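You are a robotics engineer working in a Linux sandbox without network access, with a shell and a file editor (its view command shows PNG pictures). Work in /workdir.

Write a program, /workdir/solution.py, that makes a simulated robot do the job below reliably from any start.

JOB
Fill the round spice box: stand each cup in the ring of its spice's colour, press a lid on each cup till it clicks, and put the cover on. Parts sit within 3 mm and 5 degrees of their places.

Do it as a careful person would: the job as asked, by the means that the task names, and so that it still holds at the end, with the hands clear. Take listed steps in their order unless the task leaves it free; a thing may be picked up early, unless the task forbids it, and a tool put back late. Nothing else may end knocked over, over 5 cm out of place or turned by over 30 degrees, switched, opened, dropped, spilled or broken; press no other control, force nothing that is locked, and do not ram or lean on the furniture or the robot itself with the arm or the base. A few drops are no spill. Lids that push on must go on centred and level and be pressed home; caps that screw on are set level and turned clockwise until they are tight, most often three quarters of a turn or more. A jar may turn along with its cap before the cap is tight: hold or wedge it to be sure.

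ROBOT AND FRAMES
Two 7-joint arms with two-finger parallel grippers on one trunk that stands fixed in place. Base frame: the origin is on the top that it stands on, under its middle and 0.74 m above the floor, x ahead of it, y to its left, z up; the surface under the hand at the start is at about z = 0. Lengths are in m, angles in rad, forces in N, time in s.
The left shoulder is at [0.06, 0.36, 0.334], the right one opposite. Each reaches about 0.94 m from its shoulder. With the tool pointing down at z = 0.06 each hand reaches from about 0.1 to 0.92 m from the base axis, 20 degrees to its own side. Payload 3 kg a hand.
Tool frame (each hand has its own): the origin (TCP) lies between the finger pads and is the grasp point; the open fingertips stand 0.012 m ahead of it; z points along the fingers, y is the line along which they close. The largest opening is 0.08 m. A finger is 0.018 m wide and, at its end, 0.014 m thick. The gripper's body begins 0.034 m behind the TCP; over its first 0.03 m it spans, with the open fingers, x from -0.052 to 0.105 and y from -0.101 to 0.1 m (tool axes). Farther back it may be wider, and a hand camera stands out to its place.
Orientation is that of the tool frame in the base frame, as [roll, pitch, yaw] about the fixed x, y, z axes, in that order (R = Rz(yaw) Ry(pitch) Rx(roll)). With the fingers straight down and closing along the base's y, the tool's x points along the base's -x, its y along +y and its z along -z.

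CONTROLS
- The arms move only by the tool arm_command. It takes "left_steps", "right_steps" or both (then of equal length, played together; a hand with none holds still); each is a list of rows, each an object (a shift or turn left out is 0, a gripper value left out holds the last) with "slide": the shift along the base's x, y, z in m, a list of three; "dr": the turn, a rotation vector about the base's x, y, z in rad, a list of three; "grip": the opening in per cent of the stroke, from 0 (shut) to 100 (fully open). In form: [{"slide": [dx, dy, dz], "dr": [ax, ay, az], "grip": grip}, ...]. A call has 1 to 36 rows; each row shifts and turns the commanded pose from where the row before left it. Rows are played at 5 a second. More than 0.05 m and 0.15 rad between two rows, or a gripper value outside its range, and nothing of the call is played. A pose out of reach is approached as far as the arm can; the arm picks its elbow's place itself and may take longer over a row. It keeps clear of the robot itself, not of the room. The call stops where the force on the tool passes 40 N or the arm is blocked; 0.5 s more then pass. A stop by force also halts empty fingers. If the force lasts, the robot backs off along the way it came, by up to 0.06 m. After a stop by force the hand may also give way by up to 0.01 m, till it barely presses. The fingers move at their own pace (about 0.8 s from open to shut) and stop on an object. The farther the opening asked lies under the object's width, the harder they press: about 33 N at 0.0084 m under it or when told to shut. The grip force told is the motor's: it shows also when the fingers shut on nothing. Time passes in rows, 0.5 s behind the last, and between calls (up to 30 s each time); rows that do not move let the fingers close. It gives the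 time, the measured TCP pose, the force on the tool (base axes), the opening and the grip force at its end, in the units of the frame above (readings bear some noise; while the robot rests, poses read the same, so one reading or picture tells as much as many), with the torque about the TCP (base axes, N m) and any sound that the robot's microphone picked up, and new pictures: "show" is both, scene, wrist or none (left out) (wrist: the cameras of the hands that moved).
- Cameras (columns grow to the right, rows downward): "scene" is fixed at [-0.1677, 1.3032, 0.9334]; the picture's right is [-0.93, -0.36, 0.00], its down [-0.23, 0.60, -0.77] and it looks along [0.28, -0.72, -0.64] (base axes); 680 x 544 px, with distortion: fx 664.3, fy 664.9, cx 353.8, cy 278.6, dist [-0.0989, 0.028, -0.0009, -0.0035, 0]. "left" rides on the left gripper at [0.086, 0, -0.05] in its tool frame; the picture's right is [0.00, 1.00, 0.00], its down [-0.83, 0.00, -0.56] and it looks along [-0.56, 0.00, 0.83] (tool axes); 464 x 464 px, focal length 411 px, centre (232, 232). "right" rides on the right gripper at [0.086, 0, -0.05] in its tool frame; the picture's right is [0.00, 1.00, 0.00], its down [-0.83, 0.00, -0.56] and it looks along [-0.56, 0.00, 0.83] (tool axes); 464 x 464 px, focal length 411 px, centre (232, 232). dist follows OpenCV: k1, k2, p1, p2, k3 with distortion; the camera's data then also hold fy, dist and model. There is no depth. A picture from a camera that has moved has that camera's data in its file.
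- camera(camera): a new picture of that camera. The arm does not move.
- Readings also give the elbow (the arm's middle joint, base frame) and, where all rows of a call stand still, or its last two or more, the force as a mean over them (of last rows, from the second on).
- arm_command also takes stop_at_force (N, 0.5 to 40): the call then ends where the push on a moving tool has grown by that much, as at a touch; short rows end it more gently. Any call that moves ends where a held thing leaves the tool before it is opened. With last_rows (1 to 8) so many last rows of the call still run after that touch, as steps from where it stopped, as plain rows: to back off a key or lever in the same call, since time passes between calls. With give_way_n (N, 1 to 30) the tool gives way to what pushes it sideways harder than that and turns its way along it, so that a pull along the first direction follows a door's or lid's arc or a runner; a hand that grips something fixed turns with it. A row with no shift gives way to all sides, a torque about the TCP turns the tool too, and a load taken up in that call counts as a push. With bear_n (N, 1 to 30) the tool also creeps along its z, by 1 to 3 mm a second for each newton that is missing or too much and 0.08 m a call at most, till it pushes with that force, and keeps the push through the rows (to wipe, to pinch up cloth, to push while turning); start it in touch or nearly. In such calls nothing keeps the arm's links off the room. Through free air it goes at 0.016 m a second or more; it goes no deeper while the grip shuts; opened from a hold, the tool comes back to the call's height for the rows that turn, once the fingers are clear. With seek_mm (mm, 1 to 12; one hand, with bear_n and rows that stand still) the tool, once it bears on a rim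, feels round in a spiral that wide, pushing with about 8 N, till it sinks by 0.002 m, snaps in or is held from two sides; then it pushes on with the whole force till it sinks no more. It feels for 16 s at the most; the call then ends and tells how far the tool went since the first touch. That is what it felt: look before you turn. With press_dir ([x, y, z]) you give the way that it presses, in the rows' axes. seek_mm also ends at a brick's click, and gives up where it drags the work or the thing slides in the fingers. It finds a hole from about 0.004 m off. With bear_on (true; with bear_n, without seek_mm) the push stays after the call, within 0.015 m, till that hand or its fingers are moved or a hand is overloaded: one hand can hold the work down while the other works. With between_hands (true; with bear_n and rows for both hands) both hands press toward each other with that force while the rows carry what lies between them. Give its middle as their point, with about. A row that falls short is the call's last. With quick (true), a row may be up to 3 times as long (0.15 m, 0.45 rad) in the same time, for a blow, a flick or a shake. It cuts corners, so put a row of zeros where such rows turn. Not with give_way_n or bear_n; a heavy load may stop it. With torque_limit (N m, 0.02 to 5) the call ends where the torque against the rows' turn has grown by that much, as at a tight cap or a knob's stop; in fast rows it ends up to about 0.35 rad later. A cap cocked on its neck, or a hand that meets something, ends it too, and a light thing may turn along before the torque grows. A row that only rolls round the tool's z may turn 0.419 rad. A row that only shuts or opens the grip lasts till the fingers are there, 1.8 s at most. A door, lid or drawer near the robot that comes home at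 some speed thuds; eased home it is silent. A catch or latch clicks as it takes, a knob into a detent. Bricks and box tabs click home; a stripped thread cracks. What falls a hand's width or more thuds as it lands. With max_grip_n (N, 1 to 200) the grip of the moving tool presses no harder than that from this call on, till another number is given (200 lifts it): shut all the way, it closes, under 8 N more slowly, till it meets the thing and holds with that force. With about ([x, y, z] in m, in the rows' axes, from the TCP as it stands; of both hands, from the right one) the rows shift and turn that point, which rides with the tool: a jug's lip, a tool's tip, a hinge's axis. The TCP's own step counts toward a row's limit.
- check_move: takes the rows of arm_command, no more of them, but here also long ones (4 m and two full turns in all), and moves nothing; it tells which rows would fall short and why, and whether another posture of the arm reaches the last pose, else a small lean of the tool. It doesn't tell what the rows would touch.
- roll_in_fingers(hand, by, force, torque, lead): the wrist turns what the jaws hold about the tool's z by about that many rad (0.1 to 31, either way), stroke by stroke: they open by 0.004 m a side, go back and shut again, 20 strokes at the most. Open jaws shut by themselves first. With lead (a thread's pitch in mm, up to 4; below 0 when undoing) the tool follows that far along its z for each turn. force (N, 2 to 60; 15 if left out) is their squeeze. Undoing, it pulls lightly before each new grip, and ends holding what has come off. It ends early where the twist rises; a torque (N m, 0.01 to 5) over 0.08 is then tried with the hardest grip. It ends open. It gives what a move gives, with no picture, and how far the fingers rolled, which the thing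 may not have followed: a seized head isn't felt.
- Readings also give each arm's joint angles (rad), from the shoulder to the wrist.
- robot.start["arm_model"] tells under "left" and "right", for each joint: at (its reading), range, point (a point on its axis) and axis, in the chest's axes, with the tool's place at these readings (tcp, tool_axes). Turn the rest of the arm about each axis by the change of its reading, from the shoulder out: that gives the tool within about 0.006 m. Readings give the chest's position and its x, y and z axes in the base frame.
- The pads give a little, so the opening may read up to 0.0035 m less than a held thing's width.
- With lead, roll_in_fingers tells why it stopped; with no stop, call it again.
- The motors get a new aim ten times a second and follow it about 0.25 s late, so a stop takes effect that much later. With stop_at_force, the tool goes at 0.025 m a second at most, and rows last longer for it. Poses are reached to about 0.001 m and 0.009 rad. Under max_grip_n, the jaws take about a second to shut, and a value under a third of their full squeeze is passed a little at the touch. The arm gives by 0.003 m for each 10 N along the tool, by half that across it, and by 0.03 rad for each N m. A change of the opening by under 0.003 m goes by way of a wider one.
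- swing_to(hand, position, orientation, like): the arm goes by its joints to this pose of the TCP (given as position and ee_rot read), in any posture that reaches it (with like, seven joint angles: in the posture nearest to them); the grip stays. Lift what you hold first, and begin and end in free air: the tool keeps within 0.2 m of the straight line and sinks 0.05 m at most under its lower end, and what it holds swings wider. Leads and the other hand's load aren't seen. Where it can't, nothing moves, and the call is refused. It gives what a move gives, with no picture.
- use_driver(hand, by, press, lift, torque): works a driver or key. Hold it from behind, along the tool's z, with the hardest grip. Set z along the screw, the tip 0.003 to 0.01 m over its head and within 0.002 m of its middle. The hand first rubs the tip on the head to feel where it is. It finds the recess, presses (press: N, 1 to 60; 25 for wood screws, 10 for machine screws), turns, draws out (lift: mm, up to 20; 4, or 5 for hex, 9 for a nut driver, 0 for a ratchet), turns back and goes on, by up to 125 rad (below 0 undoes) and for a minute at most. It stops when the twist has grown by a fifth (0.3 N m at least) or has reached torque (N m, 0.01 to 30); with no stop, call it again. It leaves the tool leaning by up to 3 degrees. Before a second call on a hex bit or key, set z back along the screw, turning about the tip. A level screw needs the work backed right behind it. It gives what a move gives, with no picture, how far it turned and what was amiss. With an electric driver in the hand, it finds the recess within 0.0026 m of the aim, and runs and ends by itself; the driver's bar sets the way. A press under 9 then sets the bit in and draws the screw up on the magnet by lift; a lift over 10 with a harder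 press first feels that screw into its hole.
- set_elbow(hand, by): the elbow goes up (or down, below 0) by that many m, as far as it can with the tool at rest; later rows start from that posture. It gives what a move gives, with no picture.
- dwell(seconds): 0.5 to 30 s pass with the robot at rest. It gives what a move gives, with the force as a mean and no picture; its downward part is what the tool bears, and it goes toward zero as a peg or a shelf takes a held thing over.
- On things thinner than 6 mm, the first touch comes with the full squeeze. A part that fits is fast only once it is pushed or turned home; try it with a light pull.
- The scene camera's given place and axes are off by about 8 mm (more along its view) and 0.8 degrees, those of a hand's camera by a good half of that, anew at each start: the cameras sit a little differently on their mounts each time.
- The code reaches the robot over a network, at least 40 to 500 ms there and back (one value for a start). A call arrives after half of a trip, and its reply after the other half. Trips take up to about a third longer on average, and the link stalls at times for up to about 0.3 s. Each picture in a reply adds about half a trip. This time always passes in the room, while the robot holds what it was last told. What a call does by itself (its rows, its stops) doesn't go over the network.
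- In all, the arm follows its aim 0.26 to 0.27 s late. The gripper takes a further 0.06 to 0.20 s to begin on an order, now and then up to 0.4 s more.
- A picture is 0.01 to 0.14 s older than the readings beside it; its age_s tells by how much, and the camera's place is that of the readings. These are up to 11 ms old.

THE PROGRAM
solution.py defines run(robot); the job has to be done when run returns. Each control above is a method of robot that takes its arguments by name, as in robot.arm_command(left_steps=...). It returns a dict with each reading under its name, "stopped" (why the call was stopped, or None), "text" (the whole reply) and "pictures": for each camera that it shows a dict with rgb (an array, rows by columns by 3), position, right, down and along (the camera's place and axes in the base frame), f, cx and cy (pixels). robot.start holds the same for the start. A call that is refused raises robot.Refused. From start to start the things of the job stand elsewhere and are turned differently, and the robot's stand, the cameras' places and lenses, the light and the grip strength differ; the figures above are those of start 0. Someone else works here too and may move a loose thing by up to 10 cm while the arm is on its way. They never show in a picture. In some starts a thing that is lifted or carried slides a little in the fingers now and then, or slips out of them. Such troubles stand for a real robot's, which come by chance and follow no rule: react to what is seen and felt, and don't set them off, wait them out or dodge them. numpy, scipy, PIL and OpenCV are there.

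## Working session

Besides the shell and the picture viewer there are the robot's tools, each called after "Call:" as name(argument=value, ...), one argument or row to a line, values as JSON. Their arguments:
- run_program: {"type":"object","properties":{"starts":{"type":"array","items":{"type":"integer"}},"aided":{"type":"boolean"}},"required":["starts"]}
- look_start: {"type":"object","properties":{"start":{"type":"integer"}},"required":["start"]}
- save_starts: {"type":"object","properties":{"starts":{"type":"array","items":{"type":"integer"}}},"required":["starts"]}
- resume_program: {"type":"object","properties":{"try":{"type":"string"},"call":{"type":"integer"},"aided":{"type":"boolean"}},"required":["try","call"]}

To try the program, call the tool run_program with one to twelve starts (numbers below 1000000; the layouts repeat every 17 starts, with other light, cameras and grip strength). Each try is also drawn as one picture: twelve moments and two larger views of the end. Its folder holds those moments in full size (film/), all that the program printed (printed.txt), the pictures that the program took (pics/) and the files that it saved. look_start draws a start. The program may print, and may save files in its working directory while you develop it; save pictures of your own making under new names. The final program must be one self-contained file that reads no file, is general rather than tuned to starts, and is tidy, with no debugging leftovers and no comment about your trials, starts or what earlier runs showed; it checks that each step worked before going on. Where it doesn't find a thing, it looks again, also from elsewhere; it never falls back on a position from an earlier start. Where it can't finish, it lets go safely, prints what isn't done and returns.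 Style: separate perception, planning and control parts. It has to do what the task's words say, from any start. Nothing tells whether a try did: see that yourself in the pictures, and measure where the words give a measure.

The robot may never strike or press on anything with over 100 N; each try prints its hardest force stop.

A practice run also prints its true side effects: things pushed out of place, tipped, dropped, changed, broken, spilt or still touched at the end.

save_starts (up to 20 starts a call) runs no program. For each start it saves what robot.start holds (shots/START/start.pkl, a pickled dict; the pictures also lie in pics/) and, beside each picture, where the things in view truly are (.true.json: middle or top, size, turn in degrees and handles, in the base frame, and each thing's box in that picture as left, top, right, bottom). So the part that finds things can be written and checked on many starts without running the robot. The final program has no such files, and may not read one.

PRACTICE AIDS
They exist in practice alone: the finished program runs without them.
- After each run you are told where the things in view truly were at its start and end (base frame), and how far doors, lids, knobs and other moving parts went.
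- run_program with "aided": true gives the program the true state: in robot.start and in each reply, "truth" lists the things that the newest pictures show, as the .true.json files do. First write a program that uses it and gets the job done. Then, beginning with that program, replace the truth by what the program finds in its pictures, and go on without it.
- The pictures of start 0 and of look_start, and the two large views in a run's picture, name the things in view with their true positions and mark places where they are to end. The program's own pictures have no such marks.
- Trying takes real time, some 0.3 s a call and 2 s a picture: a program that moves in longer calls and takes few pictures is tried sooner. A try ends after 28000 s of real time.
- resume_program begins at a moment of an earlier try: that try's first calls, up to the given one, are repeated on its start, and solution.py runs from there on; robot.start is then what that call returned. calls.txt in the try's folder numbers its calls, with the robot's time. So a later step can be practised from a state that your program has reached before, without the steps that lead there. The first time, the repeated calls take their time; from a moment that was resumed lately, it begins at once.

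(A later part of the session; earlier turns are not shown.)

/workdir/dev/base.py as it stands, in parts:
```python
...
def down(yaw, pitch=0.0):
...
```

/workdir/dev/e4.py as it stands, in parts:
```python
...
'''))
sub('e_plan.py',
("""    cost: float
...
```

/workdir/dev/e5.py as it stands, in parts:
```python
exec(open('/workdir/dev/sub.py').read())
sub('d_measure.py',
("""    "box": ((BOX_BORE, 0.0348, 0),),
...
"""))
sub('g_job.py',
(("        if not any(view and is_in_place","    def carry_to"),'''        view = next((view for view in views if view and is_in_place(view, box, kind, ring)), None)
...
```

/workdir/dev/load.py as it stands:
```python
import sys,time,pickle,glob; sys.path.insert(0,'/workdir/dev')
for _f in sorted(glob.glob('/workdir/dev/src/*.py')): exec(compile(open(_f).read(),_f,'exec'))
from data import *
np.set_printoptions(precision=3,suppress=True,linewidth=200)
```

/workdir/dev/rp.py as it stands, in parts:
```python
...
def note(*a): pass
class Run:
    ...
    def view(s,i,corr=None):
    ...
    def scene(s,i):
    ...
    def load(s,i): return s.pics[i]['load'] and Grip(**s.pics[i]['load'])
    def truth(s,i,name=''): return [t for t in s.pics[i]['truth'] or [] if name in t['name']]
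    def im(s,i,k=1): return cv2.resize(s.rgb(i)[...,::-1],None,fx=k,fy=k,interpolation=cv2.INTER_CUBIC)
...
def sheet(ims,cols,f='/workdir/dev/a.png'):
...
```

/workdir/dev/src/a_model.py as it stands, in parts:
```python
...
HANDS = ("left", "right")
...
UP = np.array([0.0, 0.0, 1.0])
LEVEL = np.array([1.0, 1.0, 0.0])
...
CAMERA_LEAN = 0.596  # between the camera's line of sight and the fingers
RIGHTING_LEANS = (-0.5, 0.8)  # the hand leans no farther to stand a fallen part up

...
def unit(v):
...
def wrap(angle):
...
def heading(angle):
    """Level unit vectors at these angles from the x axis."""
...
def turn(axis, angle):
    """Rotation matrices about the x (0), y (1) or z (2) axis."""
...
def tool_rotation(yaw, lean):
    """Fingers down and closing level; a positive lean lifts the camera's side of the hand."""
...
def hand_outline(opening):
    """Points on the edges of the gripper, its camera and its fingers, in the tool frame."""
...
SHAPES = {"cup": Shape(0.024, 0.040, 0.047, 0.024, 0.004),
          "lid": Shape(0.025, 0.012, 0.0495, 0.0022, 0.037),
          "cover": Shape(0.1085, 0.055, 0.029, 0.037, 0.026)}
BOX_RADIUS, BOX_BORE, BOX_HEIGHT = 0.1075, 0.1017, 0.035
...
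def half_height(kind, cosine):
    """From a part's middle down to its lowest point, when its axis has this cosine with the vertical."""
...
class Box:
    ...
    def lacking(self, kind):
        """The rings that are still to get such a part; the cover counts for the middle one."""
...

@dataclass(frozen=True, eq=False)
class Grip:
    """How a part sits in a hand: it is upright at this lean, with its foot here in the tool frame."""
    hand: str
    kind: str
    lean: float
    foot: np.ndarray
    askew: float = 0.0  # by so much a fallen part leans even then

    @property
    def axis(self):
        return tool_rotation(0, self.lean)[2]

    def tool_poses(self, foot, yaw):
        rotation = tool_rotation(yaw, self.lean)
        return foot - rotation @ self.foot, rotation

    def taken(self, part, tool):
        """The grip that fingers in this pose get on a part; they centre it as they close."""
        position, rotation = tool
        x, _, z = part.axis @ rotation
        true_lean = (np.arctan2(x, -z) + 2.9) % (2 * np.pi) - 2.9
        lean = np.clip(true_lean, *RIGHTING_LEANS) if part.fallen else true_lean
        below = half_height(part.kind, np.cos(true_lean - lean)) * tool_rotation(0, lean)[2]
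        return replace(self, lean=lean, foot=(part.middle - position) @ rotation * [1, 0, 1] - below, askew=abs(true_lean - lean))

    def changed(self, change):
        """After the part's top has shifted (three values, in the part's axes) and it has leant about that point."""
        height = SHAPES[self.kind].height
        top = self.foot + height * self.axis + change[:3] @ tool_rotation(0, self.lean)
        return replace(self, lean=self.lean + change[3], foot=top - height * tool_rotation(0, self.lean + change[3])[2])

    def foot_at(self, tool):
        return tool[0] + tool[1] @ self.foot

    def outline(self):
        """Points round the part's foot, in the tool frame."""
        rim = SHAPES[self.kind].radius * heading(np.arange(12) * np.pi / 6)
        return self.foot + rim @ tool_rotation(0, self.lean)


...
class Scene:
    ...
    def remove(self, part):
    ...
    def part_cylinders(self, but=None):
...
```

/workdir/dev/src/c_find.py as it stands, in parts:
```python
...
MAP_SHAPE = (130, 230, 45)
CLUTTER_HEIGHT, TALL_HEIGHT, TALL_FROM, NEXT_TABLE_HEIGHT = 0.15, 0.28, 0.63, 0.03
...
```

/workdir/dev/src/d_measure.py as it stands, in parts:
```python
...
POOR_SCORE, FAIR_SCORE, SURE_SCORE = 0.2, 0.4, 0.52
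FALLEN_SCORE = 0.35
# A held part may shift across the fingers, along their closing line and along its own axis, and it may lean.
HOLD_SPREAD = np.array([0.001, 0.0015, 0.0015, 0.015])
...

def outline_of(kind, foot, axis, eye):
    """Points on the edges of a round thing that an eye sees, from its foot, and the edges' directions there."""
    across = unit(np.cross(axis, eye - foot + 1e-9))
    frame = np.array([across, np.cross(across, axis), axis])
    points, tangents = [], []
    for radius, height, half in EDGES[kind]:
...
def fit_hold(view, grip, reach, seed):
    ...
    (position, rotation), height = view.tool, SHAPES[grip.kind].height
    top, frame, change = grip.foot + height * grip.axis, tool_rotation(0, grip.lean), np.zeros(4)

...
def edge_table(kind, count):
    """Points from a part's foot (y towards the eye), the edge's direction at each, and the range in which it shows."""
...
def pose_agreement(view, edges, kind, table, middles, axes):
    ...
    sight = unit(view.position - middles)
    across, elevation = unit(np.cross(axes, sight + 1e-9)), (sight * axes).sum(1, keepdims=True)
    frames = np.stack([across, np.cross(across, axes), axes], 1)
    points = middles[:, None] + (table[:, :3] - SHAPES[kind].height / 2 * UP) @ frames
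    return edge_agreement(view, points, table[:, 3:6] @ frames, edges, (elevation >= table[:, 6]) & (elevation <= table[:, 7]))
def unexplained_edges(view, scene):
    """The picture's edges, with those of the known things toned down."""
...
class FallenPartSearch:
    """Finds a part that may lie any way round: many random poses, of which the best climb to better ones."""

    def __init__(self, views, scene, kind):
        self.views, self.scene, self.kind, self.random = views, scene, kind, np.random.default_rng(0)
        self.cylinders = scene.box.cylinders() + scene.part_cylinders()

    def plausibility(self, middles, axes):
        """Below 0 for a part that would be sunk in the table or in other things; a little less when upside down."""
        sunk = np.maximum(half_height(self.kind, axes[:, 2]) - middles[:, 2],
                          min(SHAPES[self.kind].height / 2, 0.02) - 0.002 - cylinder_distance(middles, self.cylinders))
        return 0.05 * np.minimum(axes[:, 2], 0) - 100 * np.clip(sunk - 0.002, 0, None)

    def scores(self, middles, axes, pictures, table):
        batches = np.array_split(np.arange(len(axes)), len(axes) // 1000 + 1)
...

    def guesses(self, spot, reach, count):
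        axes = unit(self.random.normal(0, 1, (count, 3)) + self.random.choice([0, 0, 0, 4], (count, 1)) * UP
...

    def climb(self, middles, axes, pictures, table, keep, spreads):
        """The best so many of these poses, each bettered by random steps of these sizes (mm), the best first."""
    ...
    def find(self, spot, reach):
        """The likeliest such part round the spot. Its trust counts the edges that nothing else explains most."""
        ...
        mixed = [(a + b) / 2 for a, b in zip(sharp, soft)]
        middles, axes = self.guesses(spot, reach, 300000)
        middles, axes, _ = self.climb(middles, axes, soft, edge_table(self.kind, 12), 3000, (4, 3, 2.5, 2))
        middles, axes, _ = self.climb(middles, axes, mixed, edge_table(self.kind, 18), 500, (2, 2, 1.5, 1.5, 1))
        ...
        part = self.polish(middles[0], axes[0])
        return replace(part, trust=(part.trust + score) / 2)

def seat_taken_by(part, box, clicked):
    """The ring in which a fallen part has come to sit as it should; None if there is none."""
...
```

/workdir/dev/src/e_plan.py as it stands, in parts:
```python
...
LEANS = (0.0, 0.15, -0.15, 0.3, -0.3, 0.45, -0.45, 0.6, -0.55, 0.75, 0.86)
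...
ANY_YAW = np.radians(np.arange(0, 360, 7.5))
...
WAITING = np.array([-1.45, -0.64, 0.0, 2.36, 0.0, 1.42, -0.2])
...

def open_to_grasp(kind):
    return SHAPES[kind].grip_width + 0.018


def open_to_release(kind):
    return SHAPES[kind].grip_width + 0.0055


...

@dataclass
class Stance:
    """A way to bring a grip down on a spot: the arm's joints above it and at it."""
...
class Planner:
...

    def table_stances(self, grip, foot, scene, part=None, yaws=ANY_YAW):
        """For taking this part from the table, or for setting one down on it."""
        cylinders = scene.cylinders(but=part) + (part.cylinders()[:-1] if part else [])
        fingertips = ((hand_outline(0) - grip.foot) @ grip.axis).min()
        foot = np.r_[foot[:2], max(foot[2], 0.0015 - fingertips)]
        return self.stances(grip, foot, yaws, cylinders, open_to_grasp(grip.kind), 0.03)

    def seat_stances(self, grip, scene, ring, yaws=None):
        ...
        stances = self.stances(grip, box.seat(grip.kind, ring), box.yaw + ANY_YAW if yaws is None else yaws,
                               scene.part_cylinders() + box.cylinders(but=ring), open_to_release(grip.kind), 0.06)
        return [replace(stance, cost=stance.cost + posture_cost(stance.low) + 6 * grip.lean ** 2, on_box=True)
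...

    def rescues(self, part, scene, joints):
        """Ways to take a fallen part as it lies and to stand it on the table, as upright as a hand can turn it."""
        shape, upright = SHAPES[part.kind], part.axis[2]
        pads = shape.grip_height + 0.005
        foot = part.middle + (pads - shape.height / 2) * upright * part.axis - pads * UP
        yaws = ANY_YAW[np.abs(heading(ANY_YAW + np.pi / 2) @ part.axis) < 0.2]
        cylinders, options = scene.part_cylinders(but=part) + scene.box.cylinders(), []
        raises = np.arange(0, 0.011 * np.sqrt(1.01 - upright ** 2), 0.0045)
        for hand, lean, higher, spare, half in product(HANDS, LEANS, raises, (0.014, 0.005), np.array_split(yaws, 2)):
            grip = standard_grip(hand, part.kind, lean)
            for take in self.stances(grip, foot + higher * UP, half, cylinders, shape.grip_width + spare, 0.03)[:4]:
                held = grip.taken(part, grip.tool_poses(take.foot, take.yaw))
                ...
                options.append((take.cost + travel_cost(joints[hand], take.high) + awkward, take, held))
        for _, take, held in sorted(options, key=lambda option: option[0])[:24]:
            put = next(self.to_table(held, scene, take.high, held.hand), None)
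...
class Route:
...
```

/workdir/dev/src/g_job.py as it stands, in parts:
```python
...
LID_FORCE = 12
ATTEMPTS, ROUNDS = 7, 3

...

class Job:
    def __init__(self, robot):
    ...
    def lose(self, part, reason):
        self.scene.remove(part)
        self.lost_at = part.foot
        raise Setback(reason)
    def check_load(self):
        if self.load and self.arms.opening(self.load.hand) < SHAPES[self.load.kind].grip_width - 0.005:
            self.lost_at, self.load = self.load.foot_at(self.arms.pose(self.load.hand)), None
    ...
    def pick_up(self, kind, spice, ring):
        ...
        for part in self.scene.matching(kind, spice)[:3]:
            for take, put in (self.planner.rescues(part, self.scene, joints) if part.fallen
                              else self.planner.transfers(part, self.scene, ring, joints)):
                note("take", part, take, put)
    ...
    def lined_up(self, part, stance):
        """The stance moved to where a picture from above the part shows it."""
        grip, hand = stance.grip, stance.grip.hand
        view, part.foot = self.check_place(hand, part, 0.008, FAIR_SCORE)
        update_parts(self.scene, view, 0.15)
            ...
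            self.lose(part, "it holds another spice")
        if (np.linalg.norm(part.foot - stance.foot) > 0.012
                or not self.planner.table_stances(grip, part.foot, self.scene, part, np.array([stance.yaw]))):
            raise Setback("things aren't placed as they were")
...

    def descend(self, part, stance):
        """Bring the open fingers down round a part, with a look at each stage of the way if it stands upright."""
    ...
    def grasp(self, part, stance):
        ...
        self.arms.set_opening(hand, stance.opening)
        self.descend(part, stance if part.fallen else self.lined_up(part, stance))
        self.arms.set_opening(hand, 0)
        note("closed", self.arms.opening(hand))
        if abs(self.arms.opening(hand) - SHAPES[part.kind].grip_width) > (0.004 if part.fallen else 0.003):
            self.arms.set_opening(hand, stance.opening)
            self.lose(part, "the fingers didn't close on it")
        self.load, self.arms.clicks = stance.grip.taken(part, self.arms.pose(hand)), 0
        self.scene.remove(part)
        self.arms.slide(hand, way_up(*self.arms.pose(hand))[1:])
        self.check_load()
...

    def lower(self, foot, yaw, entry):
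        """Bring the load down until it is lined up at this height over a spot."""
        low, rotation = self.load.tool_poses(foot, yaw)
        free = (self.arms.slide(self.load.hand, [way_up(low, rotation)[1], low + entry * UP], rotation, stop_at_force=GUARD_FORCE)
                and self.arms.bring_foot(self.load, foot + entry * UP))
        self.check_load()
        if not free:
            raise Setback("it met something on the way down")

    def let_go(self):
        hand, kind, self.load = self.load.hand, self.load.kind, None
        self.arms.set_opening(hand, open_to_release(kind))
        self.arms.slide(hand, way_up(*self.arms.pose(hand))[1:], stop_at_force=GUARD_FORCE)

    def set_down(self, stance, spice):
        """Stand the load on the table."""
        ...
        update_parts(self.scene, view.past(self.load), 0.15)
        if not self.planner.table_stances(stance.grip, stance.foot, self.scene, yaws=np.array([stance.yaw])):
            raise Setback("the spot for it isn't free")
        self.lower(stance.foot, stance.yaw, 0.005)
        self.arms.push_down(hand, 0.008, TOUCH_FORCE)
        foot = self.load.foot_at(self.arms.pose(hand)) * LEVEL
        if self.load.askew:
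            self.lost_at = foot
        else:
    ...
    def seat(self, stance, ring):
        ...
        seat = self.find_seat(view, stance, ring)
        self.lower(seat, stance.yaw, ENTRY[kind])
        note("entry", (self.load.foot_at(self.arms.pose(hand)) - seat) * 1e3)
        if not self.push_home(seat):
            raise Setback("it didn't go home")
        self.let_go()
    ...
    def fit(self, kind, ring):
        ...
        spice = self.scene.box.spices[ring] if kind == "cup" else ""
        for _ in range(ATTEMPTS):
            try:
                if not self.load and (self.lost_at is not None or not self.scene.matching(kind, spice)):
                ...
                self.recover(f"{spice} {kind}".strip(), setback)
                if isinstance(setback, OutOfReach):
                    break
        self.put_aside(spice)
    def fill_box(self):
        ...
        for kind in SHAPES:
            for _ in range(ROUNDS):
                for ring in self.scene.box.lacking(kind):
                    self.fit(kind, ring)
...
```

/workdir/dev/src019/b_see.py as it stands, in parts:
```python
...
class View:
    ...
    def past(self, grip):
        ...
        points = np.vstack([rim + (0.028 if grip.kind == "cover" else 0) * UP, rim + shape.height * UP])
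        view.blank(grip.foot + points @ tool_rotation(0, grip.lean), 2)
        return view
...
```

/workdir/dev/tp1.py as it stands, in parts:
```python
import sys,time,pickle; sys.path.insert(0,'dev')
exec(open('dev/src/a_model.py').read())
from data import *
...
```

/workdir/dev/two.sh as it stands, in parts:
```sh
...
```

```bash
cd /workdir/runs; for s in 5 9; do echo "== $s"; grep -A400 -m1 INJECT 022_start$s/notes.txt | grep -E "INJECT|fallen|truth|spots|looked|cup:" | cut -c1-210 | tail -14; done; for s in 6 7 10 3; do echo "== $s";  grep -A400 -m1 "INJECT cover" 022_start$s/notes.txt | grep -E "fallen|truth" | cut -c1-150 | head -4; done
```

```text
== 5
   241.1 #117 p27 looked
   289.5 #155 p39 new spots [ 0.24 -0.53  0.  ]
   341.4 #175 p43 fallen? salt cup(0.369,0.415 t0.4) [0.37 0.42 0.04] [-0.01  0.01  1.  ] 0.4392333720068262
   388.7 #188 p47 fallen? salt cup(0.246,-0.522 t0.1) [ 0.24 -0.52  0.02] [-0.09  0.04  0.99] 0.14449829384596055
   388.7 #188 p47 truth [([0.368, 0.416, 0.036], 0)] box [0.33 0.44 0.  ]
pepper cup: it isn't where it was seen
   742.5 #357 p76 looked  lid(0.172,0.614 t4.5) pepper cup(0.191,0.559 t0.8)
   884.2 #433 p88 INJECT cup 6 moving
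INJECT cup 6 moving
coriander cup: it has left the fingers
   889.0 #437 p89 looked  lid(0.501,0.468 t7.9)
coriander cup: none is found within reach
coriander cup: none is found within reach
coriander cup: none is found within reach
== 9
   751.6 #378 p80 looked  lid(0.247,0.187 t10.4) cardamom cup(0.283,0.069 t0.7)
   791.4 #400 p83 INJECT cup 6 moving
INJECT cup 6 moving
cardamom cup: it has left the fingers
   803.1 #406 p84 looked
   852.8 #444 p96 new spots [ 0.24 -0.63  0.  ]
   914.0 #464 p100 fallen? cardamom cup(0.319,0.338 t0.4) [0.33 0.35 0.03] [0.49 0.76 0.43] 0.44611787394817826
   968.6 #478 p104 fallen? cardamom cup(0.247,-0.637 t0.1) [ 0.25 -0.64  0.02] [-0.08  0.02  1.  ] 0.13865602853813463
   968.6 #478 p104 truth [([0.27, 0.135, 0.02], 180)] box [0.32 0.35 0.  ]
cardamom cup: none is found within reach
salt cup: none is found within reach
cardamom cup: none is found within reach
salt cup: none is found within reach
cardamom cup: none is found within reach
== 6
  1994.7 #918 p189 fallen?  cover(0.266,-0.143 t0.5) [ 0.26 -0.15  0.05] [-0.11 -0.22  0.97] 0.5444971181040303
  2031.4 #930 p193 fallen?  cover(0.266,-0.143 t0.6) [ 0.26 -0.15  0.05] [-0.11 -0.23  0.97] 0.6189661432127809
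  2031.4 #930 p193 truth [([0.264, -0.149, 0.053], 14)] box [ 0.33 -0.06  0.  ]
  2199.6 #994 p202 fallen?  cover(0.333,-0.066 t0.2) [ 0.33 -0.06  0.06] [0.04 0.08 1.  ] 0.23758500147955247
== 7
  1965.6 #1020 p203 fallen?  cover(0.410,0.270 t0.5) [0.42 0.27 0.05] [ 0.2  -0.18  0.96] 0.47207442056978943
  2002.3 #1032 p207 fallen?  cover(0.410,0.270 t0.6) [0.42 0.27 0.05] [ 0.19 -0.18  0.96] 0.609389207491526
  2043.2 #1044 p210 fallen?  cover(0.274,-0.684 t0.1) [ 0.27 -0.68  0.05] [-0.12  0.06  0.99] 0.12957747315845014
  2043.2 #1044 p210 truth [([0.415, 0.265, 0.055], 15)] box [0.32 0.35 0.  ]
== 10
  2028.1 #1107 p229 fallen?  cover(0.325,0.052 t0.3) [0.32 0.05 0.07] [-0.02  0.03  1.  ] 0.27246629251066945
  2028.1 #1107 p229 truth [([0.326, 0.052, 0.058], 6)] box [0.33 0.04 0.  ]
  2127.2 #1160 p245 fallen?  cover(0.326,0.052 t0.3) [0.32 0.05 0.06] [-0.03  0.04  1.  ] 0.2649807319023592
  2127.2 #1160 p245 truth [([0.326, 0.052, 0.058], 6)] box [0.33 0.04 0.  ]
== 3
  1888.4 #996 p198 fallen?  cover(0.312,0.326 t0.3) [0.31 0.32 0.06] [-0.17 -0.12  0.98] 0.29802121818811345
  1934.0 #1012 p201 fallen?  cover(0.308,0.320 t0.2) [0.31 0.32 0.07] [-0.09  0.    1.  ] 0.21005176514096197
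  1934.0 #1012 p201 truth [([0.308, 0.323, 0.059], 11)] box [0.34 0.34 0.  ]
  2036.0 #1065 p217 fallen?  cover(0.312,0.325 t0.3) [0.31 0.32 0.06] [-0.16 -0.12  0.98] 0.2880620667507484
```

```bash
cd /workdir/runs; grep -A400 -m1 "INJECT cup 1" 022_start10/notes.txt | grep -v "^INJ" | cut -c1-200 | sed -n '4,18p'; echo; grep -A400 -m1 "INJECT cup 3" 022_start11/notes.txt | grep -v "^INJ" | cut -c1-200 | sed -n '4,15p'; echo;  grep -A9 -m1 "INJECT cup 0" 022_start9/notes.txt | cut -c1-200 | tail -6;  grep -c . 022_start*/notes.txt | head -1; for s in 1 11 13 2 4; do grep -A400 -m1 "INJECT lid" 022_start$s/notes.txt | grep -E "fallen\?" | head -1 | cut -c1-120; done
```

```text
   467.3 #271 p65 new spots [0.49 0.17 0.  ]
   511.7 #286 p69 fallen? coriander cup(0.332,-0.023 t0.2) [ 0.33 -0.02  0.02] [0.07 0.2  0.98] 0.2218016204752426
   554.0 #298 p73 fallen? coriander cup(0.484,0.165 t0.6) [0.48 0.16 0.02] [ 0.01 -0.01 -1.  ] 0.578298524089242
   554.0 #298 p73 truth [([0.485, 0.164, 0.02], 180)] box [0.34 0.04 0.  ]
   554.0 #298 p73 take coriander cup(0.484,0.165 t99.0) [left lean 0.86 yaw 3.93 at [0.484, 0.165, -0.0] c0.4 m0.58] [left lean -0.50 yaw 2.49 at [0.28, -0.18, 0.0] c0.1 m0.82]
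   587.7 #304 p73 at grasp [-0.44  0.53 -0.17]
   589.4 #305 p73 closed 0.047
   622.8 #322 p75 looked pepper cup(0.183,-0.121 t9.3) chilli cup(0.400,-0.185 t13.3)
   673.5 #363 p87 new spots [ 0.28 -0.18  0.  ]
   716.9 #378 p91 fallen? coriander cup(0.336,0.106 t0.2) [0.33 0.1  0.02] [-0.1  -0.11  0.99] 0.2351808846060682
   777.2 #394 p93 REFUSED swing_to it found no way there; nothing moved {'hand': 'right', 'position': [0.38811785463127757, -0.35466803970274263, 0.6186297744574221], 'like': [-0.43530612480923975, -1
   787.8 #401 p95 fallen? coriander cup(0.304,-0.197 t0.4) [ 0.29 -0.18  0.02] [-0.8   0.6   0.03] 0.43697071446813257
   787.8 #401 p95 truth [([0.288, -0.185, 0.024], 90)] box [0.33 0.04 0.  ]
   787.8 #401 p95 take coriander cup(0.304,-0.197 t99.0) [left lean 0.75 yaw 2.62 at [0.287, -0.185, -0.005] c0.7 m0.81] [left lean -0.50 yaw 3.80 at [0.26, -0.3, 0.0] c0.3 m0.74]
   843.2 #413 p95 at grasp [-0.47 -0.5  -0.45]

   768.3 #419 p90 new spots [ 0.58 -0.02  0.  ] [0.15 0.06 0.  ] [ 0.45 -0.5   0.  ]
   813.3 #434 p94 fallen? chilli cup(0.302,0.107 t0.2) [0.29 0.1  0.03] [-0.46 -0.51  0.73] 0.20068222670144706
   865.6 #448 p97 fallen? chilli cup(0.614,-0.065 t0.3) [ 0.61 -0.08  0.03] [-0.26 -0.95  0.19] 0.31802923404467165
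   938.5 #471 p101 fallen? chilli cup(0.158,0.058 t0.6) [0.16 0.06 0.02] [ 0.01 -0.01 -1.  ] 0.6063500102006599
   938.5 #471 p101 truth [([0.158, 0.058, 0.02], 180)] box [0.34 0.13 0.  ]
   938.5 #471 p101 take chilli cup(0.158,0.058 t99.0) [left lean 0.86 yaw 5.50 at [0.158, 0.057, -0.0] c0.3 m0.67] [left lean -0.50 yaw 2.36 at [0.28, -0.06, 0.0] c0.2 m0.70]
   981.1 #477 p101 at grasp [-0.47  0.25 -0.27]
   982.8 #478 p101 closed 0.0468
  1015.9 #494 p103 looked cardamom cup(0.421,-0.030 t10.5)  lid(0.171,-0.107 t10.5) pepper cup(0.308,-0.208 t11.1) coriander cup(0.406,-0.105 t8.9) salt cup(0.288,-0.067 t0.7)
  1064.2 #535 p115 new spots [ 0.59 -0.02  0.  ] [ 0.28 -0.07  0.  ] [ 0.45 -0.5   0.  ]
  1100.9 #550 p119 fallen? chilli cup(0.302,0.107 t0.2) [0.29 0.1  0.03] [-0.48 -0.49  0.73] 0.1997122199103818
  1141.7 #563 p122 fallen? chilli cup(0.552,-0.022 t0.3) [ 0.57 -0.02  0.03] [0.89 0.06 0.45] 0.3304769092311052

   315.4 #173 p43 new spots [ 0.24 -0.63  0.  ] [ 0.32 -0.87  0.  ]
   371.4 #193 p47 fallen? salt cup(0.318,0.335 t0.3) [0.33 0.35 0.03] [0.49 0.8  0.35] 0.30398801776562745
   425.9 #207 p51 fallen? salt cup(0.249,-0.635 t0.1) [ 0.25 -0.63  0.02] [-0.09  0.04  1.  ] 0.13433687866779553
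   425.9 #207 p51 truth [([0.329, 0.353, 0.033], 65)] box [0.32 0.35 0.  ]
salt cup: none is found within reach
   425.9 #207 p51 take pepper cup(0.043,0.178 t1.7) [right lean 0.00 yaw 1.31 at [0.043, 0.178, 0.0] c0.8 m0.88] [right lean 0.00 yaw 5.88 at [0.381, 0.325, 0.004] c0.2 m0.57]
022_start1/notes.txt:459
  1311.5 #713 p147 fallen?  lid(0.307,-0.002 t0.3) [ 0.3  -0.    0.04] [-0.85 -0.49 -0.18] 0.3491699325197477
  1805.0 #927 p191 fallen?  lid(0.380,0.048 t0.2) [0.38 0.04 0.03] [ 0.48 -0.83  0.29] 0.22533182798015222
  2153.6 #1050 p221 fallen?  lid(0.379,0.512 t0.4) [0.38 0.52 0.03] [0.01 0.99 0.12] 0.3641692577457538
  1300.7 #725 p153 fallen?  lid(0.316,-0.137 t0.2) [ 0.31 -0.14  0.03] [-0.53 -0.81  0.24] 0.2389750424416851
   921.9 #506 p116 fallen?  lid(0.548,0.210 t0.2) [0.55 0.21 0.02] [ 0.82 -0.    0.57] 0.23299882049044734
```

```bash
cd /workdir/dev; grep -A22 "843.2 #413" ../runs/022_start10/notes.txt | cut -c1-110 | grep -v "^cori" | head -8; cat > /tmp/t.py <<'E'
exec(open('/workdir/dev/rp.py').read())
R=Run('022_start10')
for i in range(413,428):
    n,k,r=R.log[i]
    if n=='arm_command': print(i+1,len(k['left_steps']),r['left_position'],r['left_ee_rot'],r['left_wrist_force'],(r.get('stopped') or '')[:30])
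print(R.load(96),[(t['name'],t['centre'],t['tilt']) for i in (96,97) for t in R.truth(i) if np.linalg.norm((np.array(t['centre'])-[.26,-.3,0])[:2])<.17])
sheet([R.im(96),R.im(97),R.im(99)],3)
E
python3 /tmp/t.py
```

```text
   843.2 #413 p95 at grasp [-0.47 -0.5  -0.45]
   844.7 #414 p95 closed 0.0475
putting it aside: it met something on the way down
putting it aside: it met something on the way down
putting it aside: it met something on the way down
   949.8 #460 p103 take cinnamon cup(0.171,-0.018 t9.8) [left lean 0.15 yaw 3.93 at [0.171, -0.018, 0.0] c0.1 
   958.9 #465 p104 place fix(0.1703,-0.0189 s0.55 v1.00) [-0.93 -0.56  0.  ]
   962.8 #468 p105 place fix(0.1699,-0.0190 s0.59 v1.00) [-0.38 -0.08  0.  ]
414 1 [0.2834, -0.1836, 0.0348] [-3.138, -0.752, -0.525] [-0.9, -0.1, 2.9] 
415 8 [0.252, -0.1656, 0.1089] [-3.137, -0.751, -0.527] [-0.4, 0.4, -0.5] 
420 7 [0.2685, -0.2942, 0.048] [-3.138, 0.506, 0.656] [0.3, -1.0, 1.3] stopped in row 7 (left hand): 
421 7 [0.2892, -0.2785, 0.1227] [-3.138, 0.506, 0.656] [0.4, -0.1, -0.9] 
425 7 [0.2829, -0.2502, 0.0482] [3.14, 0.499, 1.183] [0.5, 0.4, 0.7] stopped in row 7 (left hand): 
426 7 [0.2923, -0.2263, 0.1221] [3.14, 0.499, 1.183] [-0.7, 0.3, -0.1] 
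Grip(hand='left', kind='cup', lean=np.float64(-0.5), foot=array([ 0.008, -0.   ,  0.034]), askew=np.float64(0.2894855388017872)) [('coriander cup', [0.279, -0.286, 0.099], 18), ('cardamom cup', [0.391, -0.341, 0.02], 0), ('coriander cup', [0.295, -0.224, 0.081], 0)]
```

View /workdir/dev/a.png

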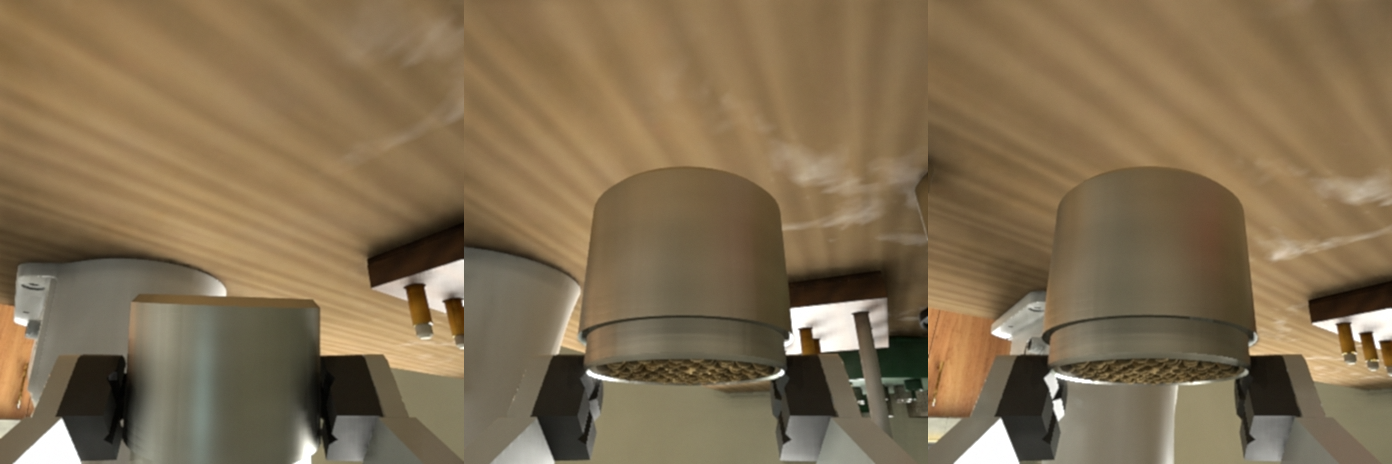

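```bash
cd /workdir/dev; cat > /tmp/t.py <<'E'
exec(open('/workdir/dev/sub.py').read())
sub('a_model.py',(("@dataclass(frozen=True, eq=False)\nclass Grip:","@dataclass\nclass Scene"),'''@dataclass(frozen=True, eq=False)
class Grip:
    """How a part sits in a hand: it is upright at this lean, with its foot here in the tool frame.

    A fallen part may still be askew then, and the foot is the point under its middle. One that
    is pinched between its top and its bottom is righted by a roll of the hand, not by a lean.
    """
    hand: str
    kind: str
    lean: float
    foot: np.ndarray
    askew: float = 0.0
    roll: float = 0.0

    @property
    def frame(self):
        """The part's x, y and z axes as rows, in the tool frame."""
        return tool_rotation(0, self.lean) @ turn(0, self.roll)

    @property
    def axis(self):
        return self.frame[2]

    @property
    def width(self):
        return SHAPES[self.kind].height if self.roll else SHAPES[self.kind].grip_width

    def tool_poses(self, foot, yaw):
        rotation = turn(2, yaw) @ self.frame
        return foot - rotation @ self.foot, rotation

    def taken(self, part, tool):
        """The grip that fingers in this pose get on a part; they centre and square it as they close."""
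        position, rotation = tool
        x, y, z = part.axis @ rotation
        if abs(y) > 0.7:
            grip, cosine = replace(self, lean=0.0, roll=-RIGHTING_ROLL * np.sign(y)), np.sin(RIGHTING_ROLL)
        else:
            lean = wrap(np.arctan2(x, -z) - np.mean(RIGHTING_LEANS)) + np.mean(RIGHTING_LEANS)
            grip = replace(self, lean=np.clip(lean, *RIGHTING_LEANS) if part.fallen else lean)
            cosine = np.cos(lean - grip.lean)
        middle = (part.middle - position) @ rotation * [1, 0, 1]
        return replace(grip, foot=middle - half_height(part.kind, cosine) * grip.axis, askew=np.arccos(cosine))

    def changed(self, change):
        """After the part's top has shifted (three values, in the part's axes) and it has leant about that point."""
        height, leant = SHAPES[self.kind].height, replace(self, lean=self.lean + change[3])
        return replace(leant, foot=self.foot + height * (self.axis - leant.axis) + change[:3] @ self.frame)

    def foot_at(self, tool):
        return tool[0] + tool[1] @ self.foot

    def outline(self):
        """Points round the part's foot, in the tool frame."""
        return self.foot + SHAPES[self.kind].radius * heading(np.arange(12) * np.pi / 6) @ self.frame


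'''),("RIGHTING_LEANS = (-0.5, 0.8)  # the hand leans no farther to stand a fallen part up","RIGHTING_LEANS, RIGHTING_ROLL = (-0.5, 0.8), 0.5  # so far the hand turns to stand a fallen part up"))
sub('b_see.py',("points @ tool_rotation(0, grip.lean), 2)","points @ grip.frame, 2)"))
sub('d_measure.py',("grip.foot + height * grip.axis, tool_rotation(0, grip.lean), np.zeros(4)","grip.foot + height * grip.axis, grip.frame, np.zeros(4)"),
("FALLEN_SCORE = 0.35\n","FALLEN_SCORE, BOX_BONUS = 0.38, 0.08  # in the box a fallen part is partly hidden, and nothing else is like it\n"),
(("    def __init__(self, views, scene, kind):","    def scores(self"),'''    def __init__(self, views, scene, kind):
        self.views, self.scene, self.kind, self.random = views, scene, kind, np.random.default_rng()
        self.cylinders = scene.box.cylinders() + scene.part_cylinders()

    def plausibility(self, middles, axes):
        """Below 0 for a part that would be sunk in the table or in other things; a little less when upside down."""
        solid = {"cup": 0.018, "lid": 0.004, "cover": 0.0}[self.kind]
        sunk = np.maximum(half_height(self.kind, axes[:, 2]) - middles[:, 2], solid - cylinder_distance(middles, self.cylinders))
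        return 0.05 * np.minimum(axes[:, 2], 0) - 100 * np.clip(sunk - 0.002, 0, None)

'''),
(("    def guesses(self, spot","    def climb("),'''    def guesses(self, spot, reach, batches):
        """Random poses round a spot, each resting on the table or on what stands there."""
        shape, step, count = SHAPES[self.kind], 0.001, 100000
        grid = level_grid(spot * LEVEL, reach + 0.12, step)
        relief = np.float32(sum(cylinder_distance(grid + z * UP, self.cylinders) < -0.0025 for z in np.arange(0, 0.05, 0.003)) * 0.003)
        rim = (shape.radius - 0.002) * heading(np.arange(10) * np.pi / 5)
        body = np.vstack([rim + (0.026 if self.kind == "cover" else shape.height) * UP] + [rim, 0.5 * rim] * (self.kind != "cover"))
        for _ in range(batches):
            upright = 10 if self.kind == "cover" else self.random.choice([0, 0, 0, 4], (count, 1))
            axes = unit(self.random.normal(0, 1, (count, 3)) + upright * UP)
            middles = spot * LEVEL + self.random.uniform(-reach, reach, (count, 3)) * LEVEL
            points = middles[:, None] + (body - shape.height / 2 * UP) @ axes_round(axes, UP)
            cells = ((points - grid[0, 0]) / step).astype(int)
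            resting = np.maximum((relief[cells[..., 1], cells[..., 0]] - points[..., 2]).max(1), half_height(self.kind, axes[:, 2]))
            in_box = np.linalg.norm(middles - self.scene.box.centre, axis=1) < BOX_RADIUS + 0.01
            middles[:, 2] = resting + in_box * 0.017 * self.random.random(count) ** 2
            low = middles[:, 2] < 0.057 + shape.height / 2
            yield np.c_[middles, axes][low]

'''),
("        middles, axes = self.guesses(spot, reach, 300000)\n","        middles, axes = np.hsplit(np.vstack(list(self.guesses(spot, reach, 8 if reach > 0.1 else 2))), 2)\n"),
("        return replace(part, trust=(part.trust + score) / 2)","        in_box = np.linalg.norm(part.middle - self.scene.box.centre) < BOX_RADIUS\n        return replace(part, trust=(part.trust + score) / 2 + BOX_BONUS * in_box)"),
("""    across, elevation = unit(np.cross(axes, sight + 1e-9)), (sight * axes).sum(1, keepdims=True)
    frames = np.stack([across, np.cross(across, axes), axes], 1)
""","""    frames, elevation = axes_round(axes, sight), (sight * axes).sum(1, keepdims=True)
"""),
("""    across = unit(np.cross(axis, eye - foot + 1e-9))
    frame = np.array([across, np.cross(across, axis), axis])
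    points, tangents = [], []""","""    frame, points, tangents = axes_round(axis, eye - foot), [], []"""),
("def outline_of(kind",'''def axes_round(axis, towards):
    """Rows x, y and z of a round thing with this axis, with y turned towards a direction."""
    across = unit(np.cross(axis, towards + 1e-9))
    return np.stack([across, np.cross(across, axis), axis], -2)


def outline_of(kind'''))
sub('e_plan.py',(("    def rescues(self","        for _, take, held in sorted"),'''    def rescues(self, part, scene, joints):
        """Ways to take a part as it lies, also in a tight spot, and to stand it on the table as upright as can be."""
        shape, options = SHAPES[part.kind], []
        cylinders, tipping = scene.part_cylinders(but=part) + scene.box.cylinders(), np.arctan(2 * shape.radius / shape.height)
        for (foot, yaws, width, doubt), hand, lean, spare in product(holds_on(part), HANDS, LEANS, (0.014, 0.005)):
            grip = standard_grip(hand, part.kind, lean)
            for take in self.stances(grip, foot, yaws, cylinders, width + spare, 0.03)[:4]:
                held = grip.taken(part, grip.tool_poses(take.foot, take.yaw))
                awkward = 6 * (held.askew / tipping) ** 4 + 2 * held.askew + 3 * held.lean ** 2 + 2 * lean ** 2 + doubt - 100 * spare
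                options.append((take.cost + travel_cost(joints[hand], take.high) + awkward, take, held))
'''),
("def open_to_grasp(kind):\n    return SHAPES[kind].grip_width + 0.018\n\n\ndef open_to_release(kind):\n    return SHAPES[kind].grip_width + 0.0055\n",
'''def holds_on(part):
    """Where the usual grip could close on a part that lies any way round: its foot, yaws, the width, and a cost.

    It closes across the part, or between top and bottom if those are about upright; higher holds are less sure.
    """
    shape, upright = SHAPES[part.kind], part.axis[2]
    pads, lying = shape.grip_height + 0.005, np.sqrt(1 - min(upright ** 2, 1))
    closing = np.abs(heading(ANY_YAW + np.pi / 2) @ part.axis)
    across = part.middle + (pads - shape.height / 2) * upright * part.axis
    holds = [(across + higher * UP, closing < 0.2, shape.grip_width, 80 * higher)
             for higher in np.arange(0, 0.011 * lying + 0.005 * (part.kind == "cup") + 1e-4, 0.0045)]
    if lying > 0.8:
        holds += [(part.middle + higher * unit(UP - upright * part.axis), closing > 0.98 * lying, shape.height, 80 * higher - 1)
                  for higher in (0.012, 0.018, 0.023)]
    return [(point - pads * UP, yaws, width, cost) for point, suited, width, cost in holds for yaws in np.array_split(ANY_YAW[suited], 2)]


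def open_to_grasp(grip):
    return SHAPES[grip.kind].grip_width + 0.018


def open_to_release(grip):
    return SHAPES[grip.kind].grip_width + 0.0055
'''),("open_to_grasp(grip.kind)","open_to_grasp(grip)"),("open_to_release(grip.kind)","open_to_release(grip)"),
("        fingertips = ((hand_outline(0) - grip.foot) @ grip.axis).min()","        fingertips = ((hand_outline(open_to_grasp(grip)) - grip.foot) @ grip.axis).min()"))
sub('g_job.py',("SHAPES[self.load.kind].grip_width - 0.005","self.load.width - 0.005"),
("""(self.planner.rescues(part, self.scene, joints) if part.fallen
                              else self.planner.transfers(part, self.scene, ring, joints)):""","""chain([] if part.fallen else self.planner.transfers(part, self.scene, ring, joints),
                                   self.planner.rescues(part, self.scene, joints)):"""),
(("        self.descend(part, stance if part.fallen","        self.scene.remove(part)\n        self.arms.slide"),'''        self.descend(part, stance if part.fallen else self.lined_up(part, stance))
        self.arms.set_opening(hand, 0)
        note("closed", self.arms.opening(hand))
        grip = stance.grip.taken(part, self.arms.pose(hand))
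        if abs(self.arms.opening(hand) - grip.width) > (0.004 if part.fallen else 0.003):
            self.arms.set_opening(hand, stance.opening)
            self.lose(part, "the fingers didn't close on it")
        self.load, self.arms.clicks = grip, 0
'''),
(("        if (np.linalg.norm(part.foot - stance.foot) > 0.012\n","    def descend"),'''        stance, shift = replace(stance, foot=part.foot + stance.foot[2] * UP), np.linalg.norm((part.foot - stance.foot)[:2])
        if shift > 0.012 or not self.planner.still_fits(stance, self.scene, part):
            raise Setback("things aren't placed as they were")
        return stance

'''),("        grip, hand = stance.grip, stance.grip.hand\n        view, part.foot = self.check_place(hand,","        view, part.foot = self.check_place(stance.grip.hand,"),
("self.planner.table_stances(stance.grip, stance.foot, self.scene, yaws=np.array([stance.yaw]))","self.planner.still_fits(stance, self.scene)"),
(("    def lower(self","    def set_down"),'''    def lower(self, foot, yaw, entry):
        """Bring the load down until it is lined up at this height over a spot. False if it meets something."""
        low, rotation = self.load.tool_poses(foot, yaw)
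        free = (self.arms.slide(self.load.hand, [way_up(low, rotation)[1], low + entry * UP], rotation, stop_at_force=GUARD_FORCE)
                and self.arms.bring_foot(self.load, foot + entry * UP))
        self.check_load()
        return free

    def let_go(self):
        grip, self.load = self.load, None
        self.arms.set_opening(grip.hand, open_to_release(grip))
        self.arms.slide(grip.hand, way_up(*self.arms.pose(grip.hand))[1:], stop_at_force=GUARD_FORCE)

'''),
("""        self.lower(stance.foot, stance.yaw, 0.005)
        self.arms.push_down(hand, 0.008, TOUCH_FORCE)
""","""        free = self.lower(stance.foot, stance.yaw, 0.005)
        self.arms.push_down(hand, 0.008, TOUCH_FORCE)
"""),("        if self.load.askew:\n            self.lost_at = foot","        if self.load.askew or not free:\n            self.lost_at = foot"),
("""        self.lower(seat, stance.yaw, ENTRY[kind])
""","""        if not self.lower(seat, stance.yaw, ENTRY[kind]):
            raise Blocked("it met something on the way down")
"""),("            raise Setback(\"it didn't go home\")","            raise Blocked(\"it didn't go home\")"),
("class Job:",'''class Blocked(Setback):
    """The load doesn't get down onto its seat."""


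class Job:'''),
("""else ""
        for _ in range(ATTEMPTS):""","""else ""
        blocked = 0
        for _ in range(ATTEMPTS):"""),
("                if isinstance(setback, OutOfReach):\n","                blocked += isinstance(setback, Blocked)\n                if isinstance(setback, OutOfReach) or blocked > 1:\n"),
("""            for _ in range(ROUNDS):
                for ring in self.scene.box.lacking(kind):""","""            for again in range(ROUNDS):
                if again and self.scene.box.lacking(kind):
                    self.lost_at = self.scene.box.centre
                for ring in self.scene.box.lacking(kind):"""),("ATTEMPTS, ROUNDS = 7, 3","ATTEMPTS, ROUNDS = 8, 4"))
sub('e_plan.py',("    def table_stances(self, grip, foot, scene, part=None, yaws=ANY_YAW):","    def table_stances(self, grip, foot, scene, part=None):"),
("self.stances(grip, foot, yaws, cylinders, open_to_grasp(grip), 0.03)\n",'''self.stances(grip, foot, ANY_YAW, cylinders, open_to_grasp(grip), 0.03)

    def still_fits(self, stance, scene, part=None):
        """Whether a stance on the table has its room with things as they are now."""
        cylinders = scene.part_cylinders(but=part) + scene.box.cylinders()
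        return bool(self.stances(stance.grip, stance.foot, np.array([stance.yaw]), cylinders, stance.opening, 0.03))
'''))
E
python3 /tmp/t.py; sed -i 's/open_to_release(kind)/open_to_release(self.load)/' e3.py
cat > fl.py <<'E'
exec(open('/workdir/dev/rp.py').read())
import re,os
def searches(pat):
    """each fallen search over the box in these runs: run, kind, pics, scene, truth of strays"""
    for d in sorted(glob.glob('/workdir/runs/'+pat)):
        R=None; last=-99; prev=None
        for l in open(d+'/notes.txt'):
            m=re.search(r' p(\d+) fallen\? (\w*) (\w+)\(',l)
            if not m: continue
            i=int(m[1]); R=R or Run(os.path.basename(d)+'/'); S=R.scene(i); S.parts=[p for p in S.parts if not p.fallen]
            ids=[j for j in range(i-3,i+1) if np.linalg.norm((R.view(j).aim(0.025)-S.box.centre)[:2])<0.015 and R.view(j).position[2]<.4]
            if len(ids)<2 or ids[-1]!=i: continue
            T={str(t['centre']):t for j in ids for t in R.truth(j,m[3] if m[3]!='cup' else m[2]+' cup') if np.linalg.norm((t['centre']-S.box.centre)[:2])<.2}
            T=[t for t in T.values() if m[3]!='lid' or t['tilt']>2 or t['centre'][2]>.045]
            if (m[3],str([t['centre'] for t in T]))==prev: continue
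            prev=(m[3],str([t['centre'] for t in T]))
            yield os.path.basename(d),m[3],m[2],R,ids,S,T
E
cat > s8.py <<'E'
exec(open('/workdir/dev/fl.py').read())
for a in sys.argv[2:]: exec(a)
P=Planner(); h=np.zeros(MAP_SHAPE[:2]); h[93:]=TALL_HEIGHT; P.set_clutter(h)
for n,(run,kind,spice,R,ids,S,T) in enumerate(x for x in searches('022*') if x[1] in KINDS):
    if n%2!=int(sys.argv[1]): continue
    t0=time.time(); p=FallenPartSearch([R.view(i) for i in ids],S,kind).find(S.box.centre,0.15); t1=time.time()-t0; p.spice=spice
    t=min(T,key=lambda t:np.linalg.norm(t['centre']-p.middle)) if T else None; seat=seat_taken_by(p,S.box,0); r=''
    if t and np.linalg.norm(t['centre']-p.middle)<.005 and seat is None and p.axis[2]<.7:
        r=next(P.rescues(p,S,{h:WAITING for h in HANDS}),None); r=r and f"lean {r[0].grip.lean} roll {r[1].grip.roll} op {r[0].opening:.3f}"
    print(n,run[9:],kind,len(ids),f"{t1:.0f}s {p.trust:.2f} tilt {np.degrees(np.arccos(p.axis[2])):.1f}",t and f"/{t['tilt']} z {t['centre'][2]} e {np.linalg.norm(t['centre']-p.middle)*1e3:.1f}",'seat',seat,r,flush=True)
E
./two.sh s8.py "KINDS=('lid','cover')"
```

```text
0 1 lid 4 39s 0.26 tilt 43.5 /101 z 0.04 e 163.7 seat None 
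1 10 lid 4 40s 0.53 tilt 31.6 /33 z 0.048 e 0.5 seat None 
2 10 cover 4 43s 0.64 tilt 6.3 /6 z 0.058 e 1.4 seat None 
3 11 lid 4 43s 0.32 tilt 73.6 /61 z 0.037 e 96.9 seat None 
4 13 lid 4 44s 0.46 tilt 83.5 /84 z 0.03 e 0.1 seat None lean 0.45 roll -0.5 op 0.026
5 2 lid 4 45s 0.31 tilt 76.5 /64 z 0.035 e 144.6 seat None 
6 2 lid 4 44s 0.33 tilt 76.4 /60 z 0.034 e 142.4 seat None 
7 3 lid 4 48s 0.67 tilt 5.9 /5 z 0.052 e 0.3 seat None 
8 3 cover 4 44s 0.71 tilt 10.5 /11 z 0.059 e 0.7 seat None 
9 4 lid 4 47s 0.32 tilt 67.7 /94 z 0.041 e 122.0 seat None 
10 4 lid 4 50s 0.23 tilt 55.0 /94 z 0.041 e 146.2 seat None 
11 6 lid 4 55s 0.64 tilt 0.9 /0 z 0.054 e 0.6 seat None 
12 6 cover 4 63s 0.54 tilt 14.3 /14 z 0.053 e 0.7 seat None 
13 6 cover 4 64s 0.71 tilt 0.2 /0 z 0.054 e 0.6 seat 0 
14 7 lid 4 54s 0.61 tilt 5.5 /6 z 0.052 e 0.9 seat None 
15 7 cover 4 56s 0.46 tilt 15.0 /15 z 0.055 e 1.2 seat None 
16 7 cover 4 59s 0.66 tilt 0.2 /0 z 0.054 e 1.9 seat 0 
17 8 lid 4 58s 0.68 tilt 5.9 /5 z 0.052 e 0.8 seat None 
18 8 cover 4 48s 0.71 tilt 11.6 /12 z 0.057 e 0.4 seat None 
```

```bash
cd /workdir/dev; cat > s9.py <<'E'
exec(open('/workdir/dev/fl.py').read())
ims=[];C=[]
for n,(run,kind,spice,R,ids,S,T) in enumerate(x for x in searches('022*') if x[1]=='lid'):
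    T=[t for t in T if t['tilt']>45]
    if not T: continue
    t=T[0]; V=[R.view(i) for i in ids]; F=FallenPartSearch(V,S,kind); N=400; az=np.linspace(0,6.28,N); ti=np.radians(t['tilt']); a=heading(az)*np.sin(ti)+np.cos(ti)*UP; c=np.tile(t['centre'],(N,1))
    c,a,s=F.climb(c,a,[v.edges for v in V],edge_table(kind,36),10,(.5,.3)); c,a=c[:1],a[:1]; C.append((run,ids,c[0],a[0]))
    sharp=[unexplained_edges(v,S) for v in V]; soft=[2*cv2.GaussianBlur(e,(0,0),2.5) for e in sharp]
    G=np.vstack(list(F.guesses(S.box.centre,.15,2))); gs=F.scores(G[:,:3],G[:,3:],soft,edge_table(kind,12)); d=np.linalg.norm(G[:,:3]-c,axis=1)+0.025*np.linalg.norm(G[:,3:]-a,axis=1)
    print(run[9:],t['tilt'],f"raw {s:.2f} sharp {F.scores(c,a,sharp,edge_table(kind,36))[0]:.2f} soft {F.scores(c,a,soft,edge_table(kind,12))[0]:.2f}",len(G),'cut',np.sort(gs)[-750].round(2),'near',np.sort(d)[:4]*1e3,gs[np.argsort(d)[:4]])
    if len(ims)<24:
      for v,i in zip(V,ids):
        u=v.project(c[0]).round().astype(int).clip(56,408); ims.append(R.im(i,1.5)[int(1.5*u[1])-84:int(1.5*u[1])+84,int(1.5*u[0])-84:int(1.5*u[0])+84])
pickle.dump(C,open('edge.pkl','wb')); sheet(ims,8)
E
python3 s9.py
```

```text
1 101 raw 0.40 sharp 0.37 soft 0.35 166885 cut 0.19 near [ 9.674 10.271 10.936 11.902] [-0.152  0.155  0.133  0.107]
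11 61 raw 0.24 sharp 0.18 soft 0.14 161935 cut 0.18 near [16.119 17.2   18.152 18.759] [0.106 0.136 0.088 0.104]
13 84 raw 0.42 sharp 0.39 soft 0.39 169214 cut 0.21 near [ 1.602  8.162 11.745 13.816] [0.38  0.14  0.122 0.133]
2 64 raw -0.02 sharp -0.04 soft -0.07 157164 cut 0.18 near [17.826 20.476 20.668 25.462] [0.113 0.104 0.086 0.006]
2 60 raw 0.07 sharp 0.05 soft 0.09 154509 cut 0.18 near [16.902 20.722 21.908 25.169] [0.067 0.12  0.123 0.11 ]
4 94 raw 0.38 sharp 0.34 soft 0.30 166713 cut 0.19 near [ 5.456  8.646 13.857 16.588] [ 0.162  0.024 -0.024  0.081]
4 94 raw 0.38 sharp 0.32 soft 0.27 154552 cut 0.19 near [ 7.379  9.995 10.598 20.465] [ 0.077  0.05  -0.01   0.026]
```

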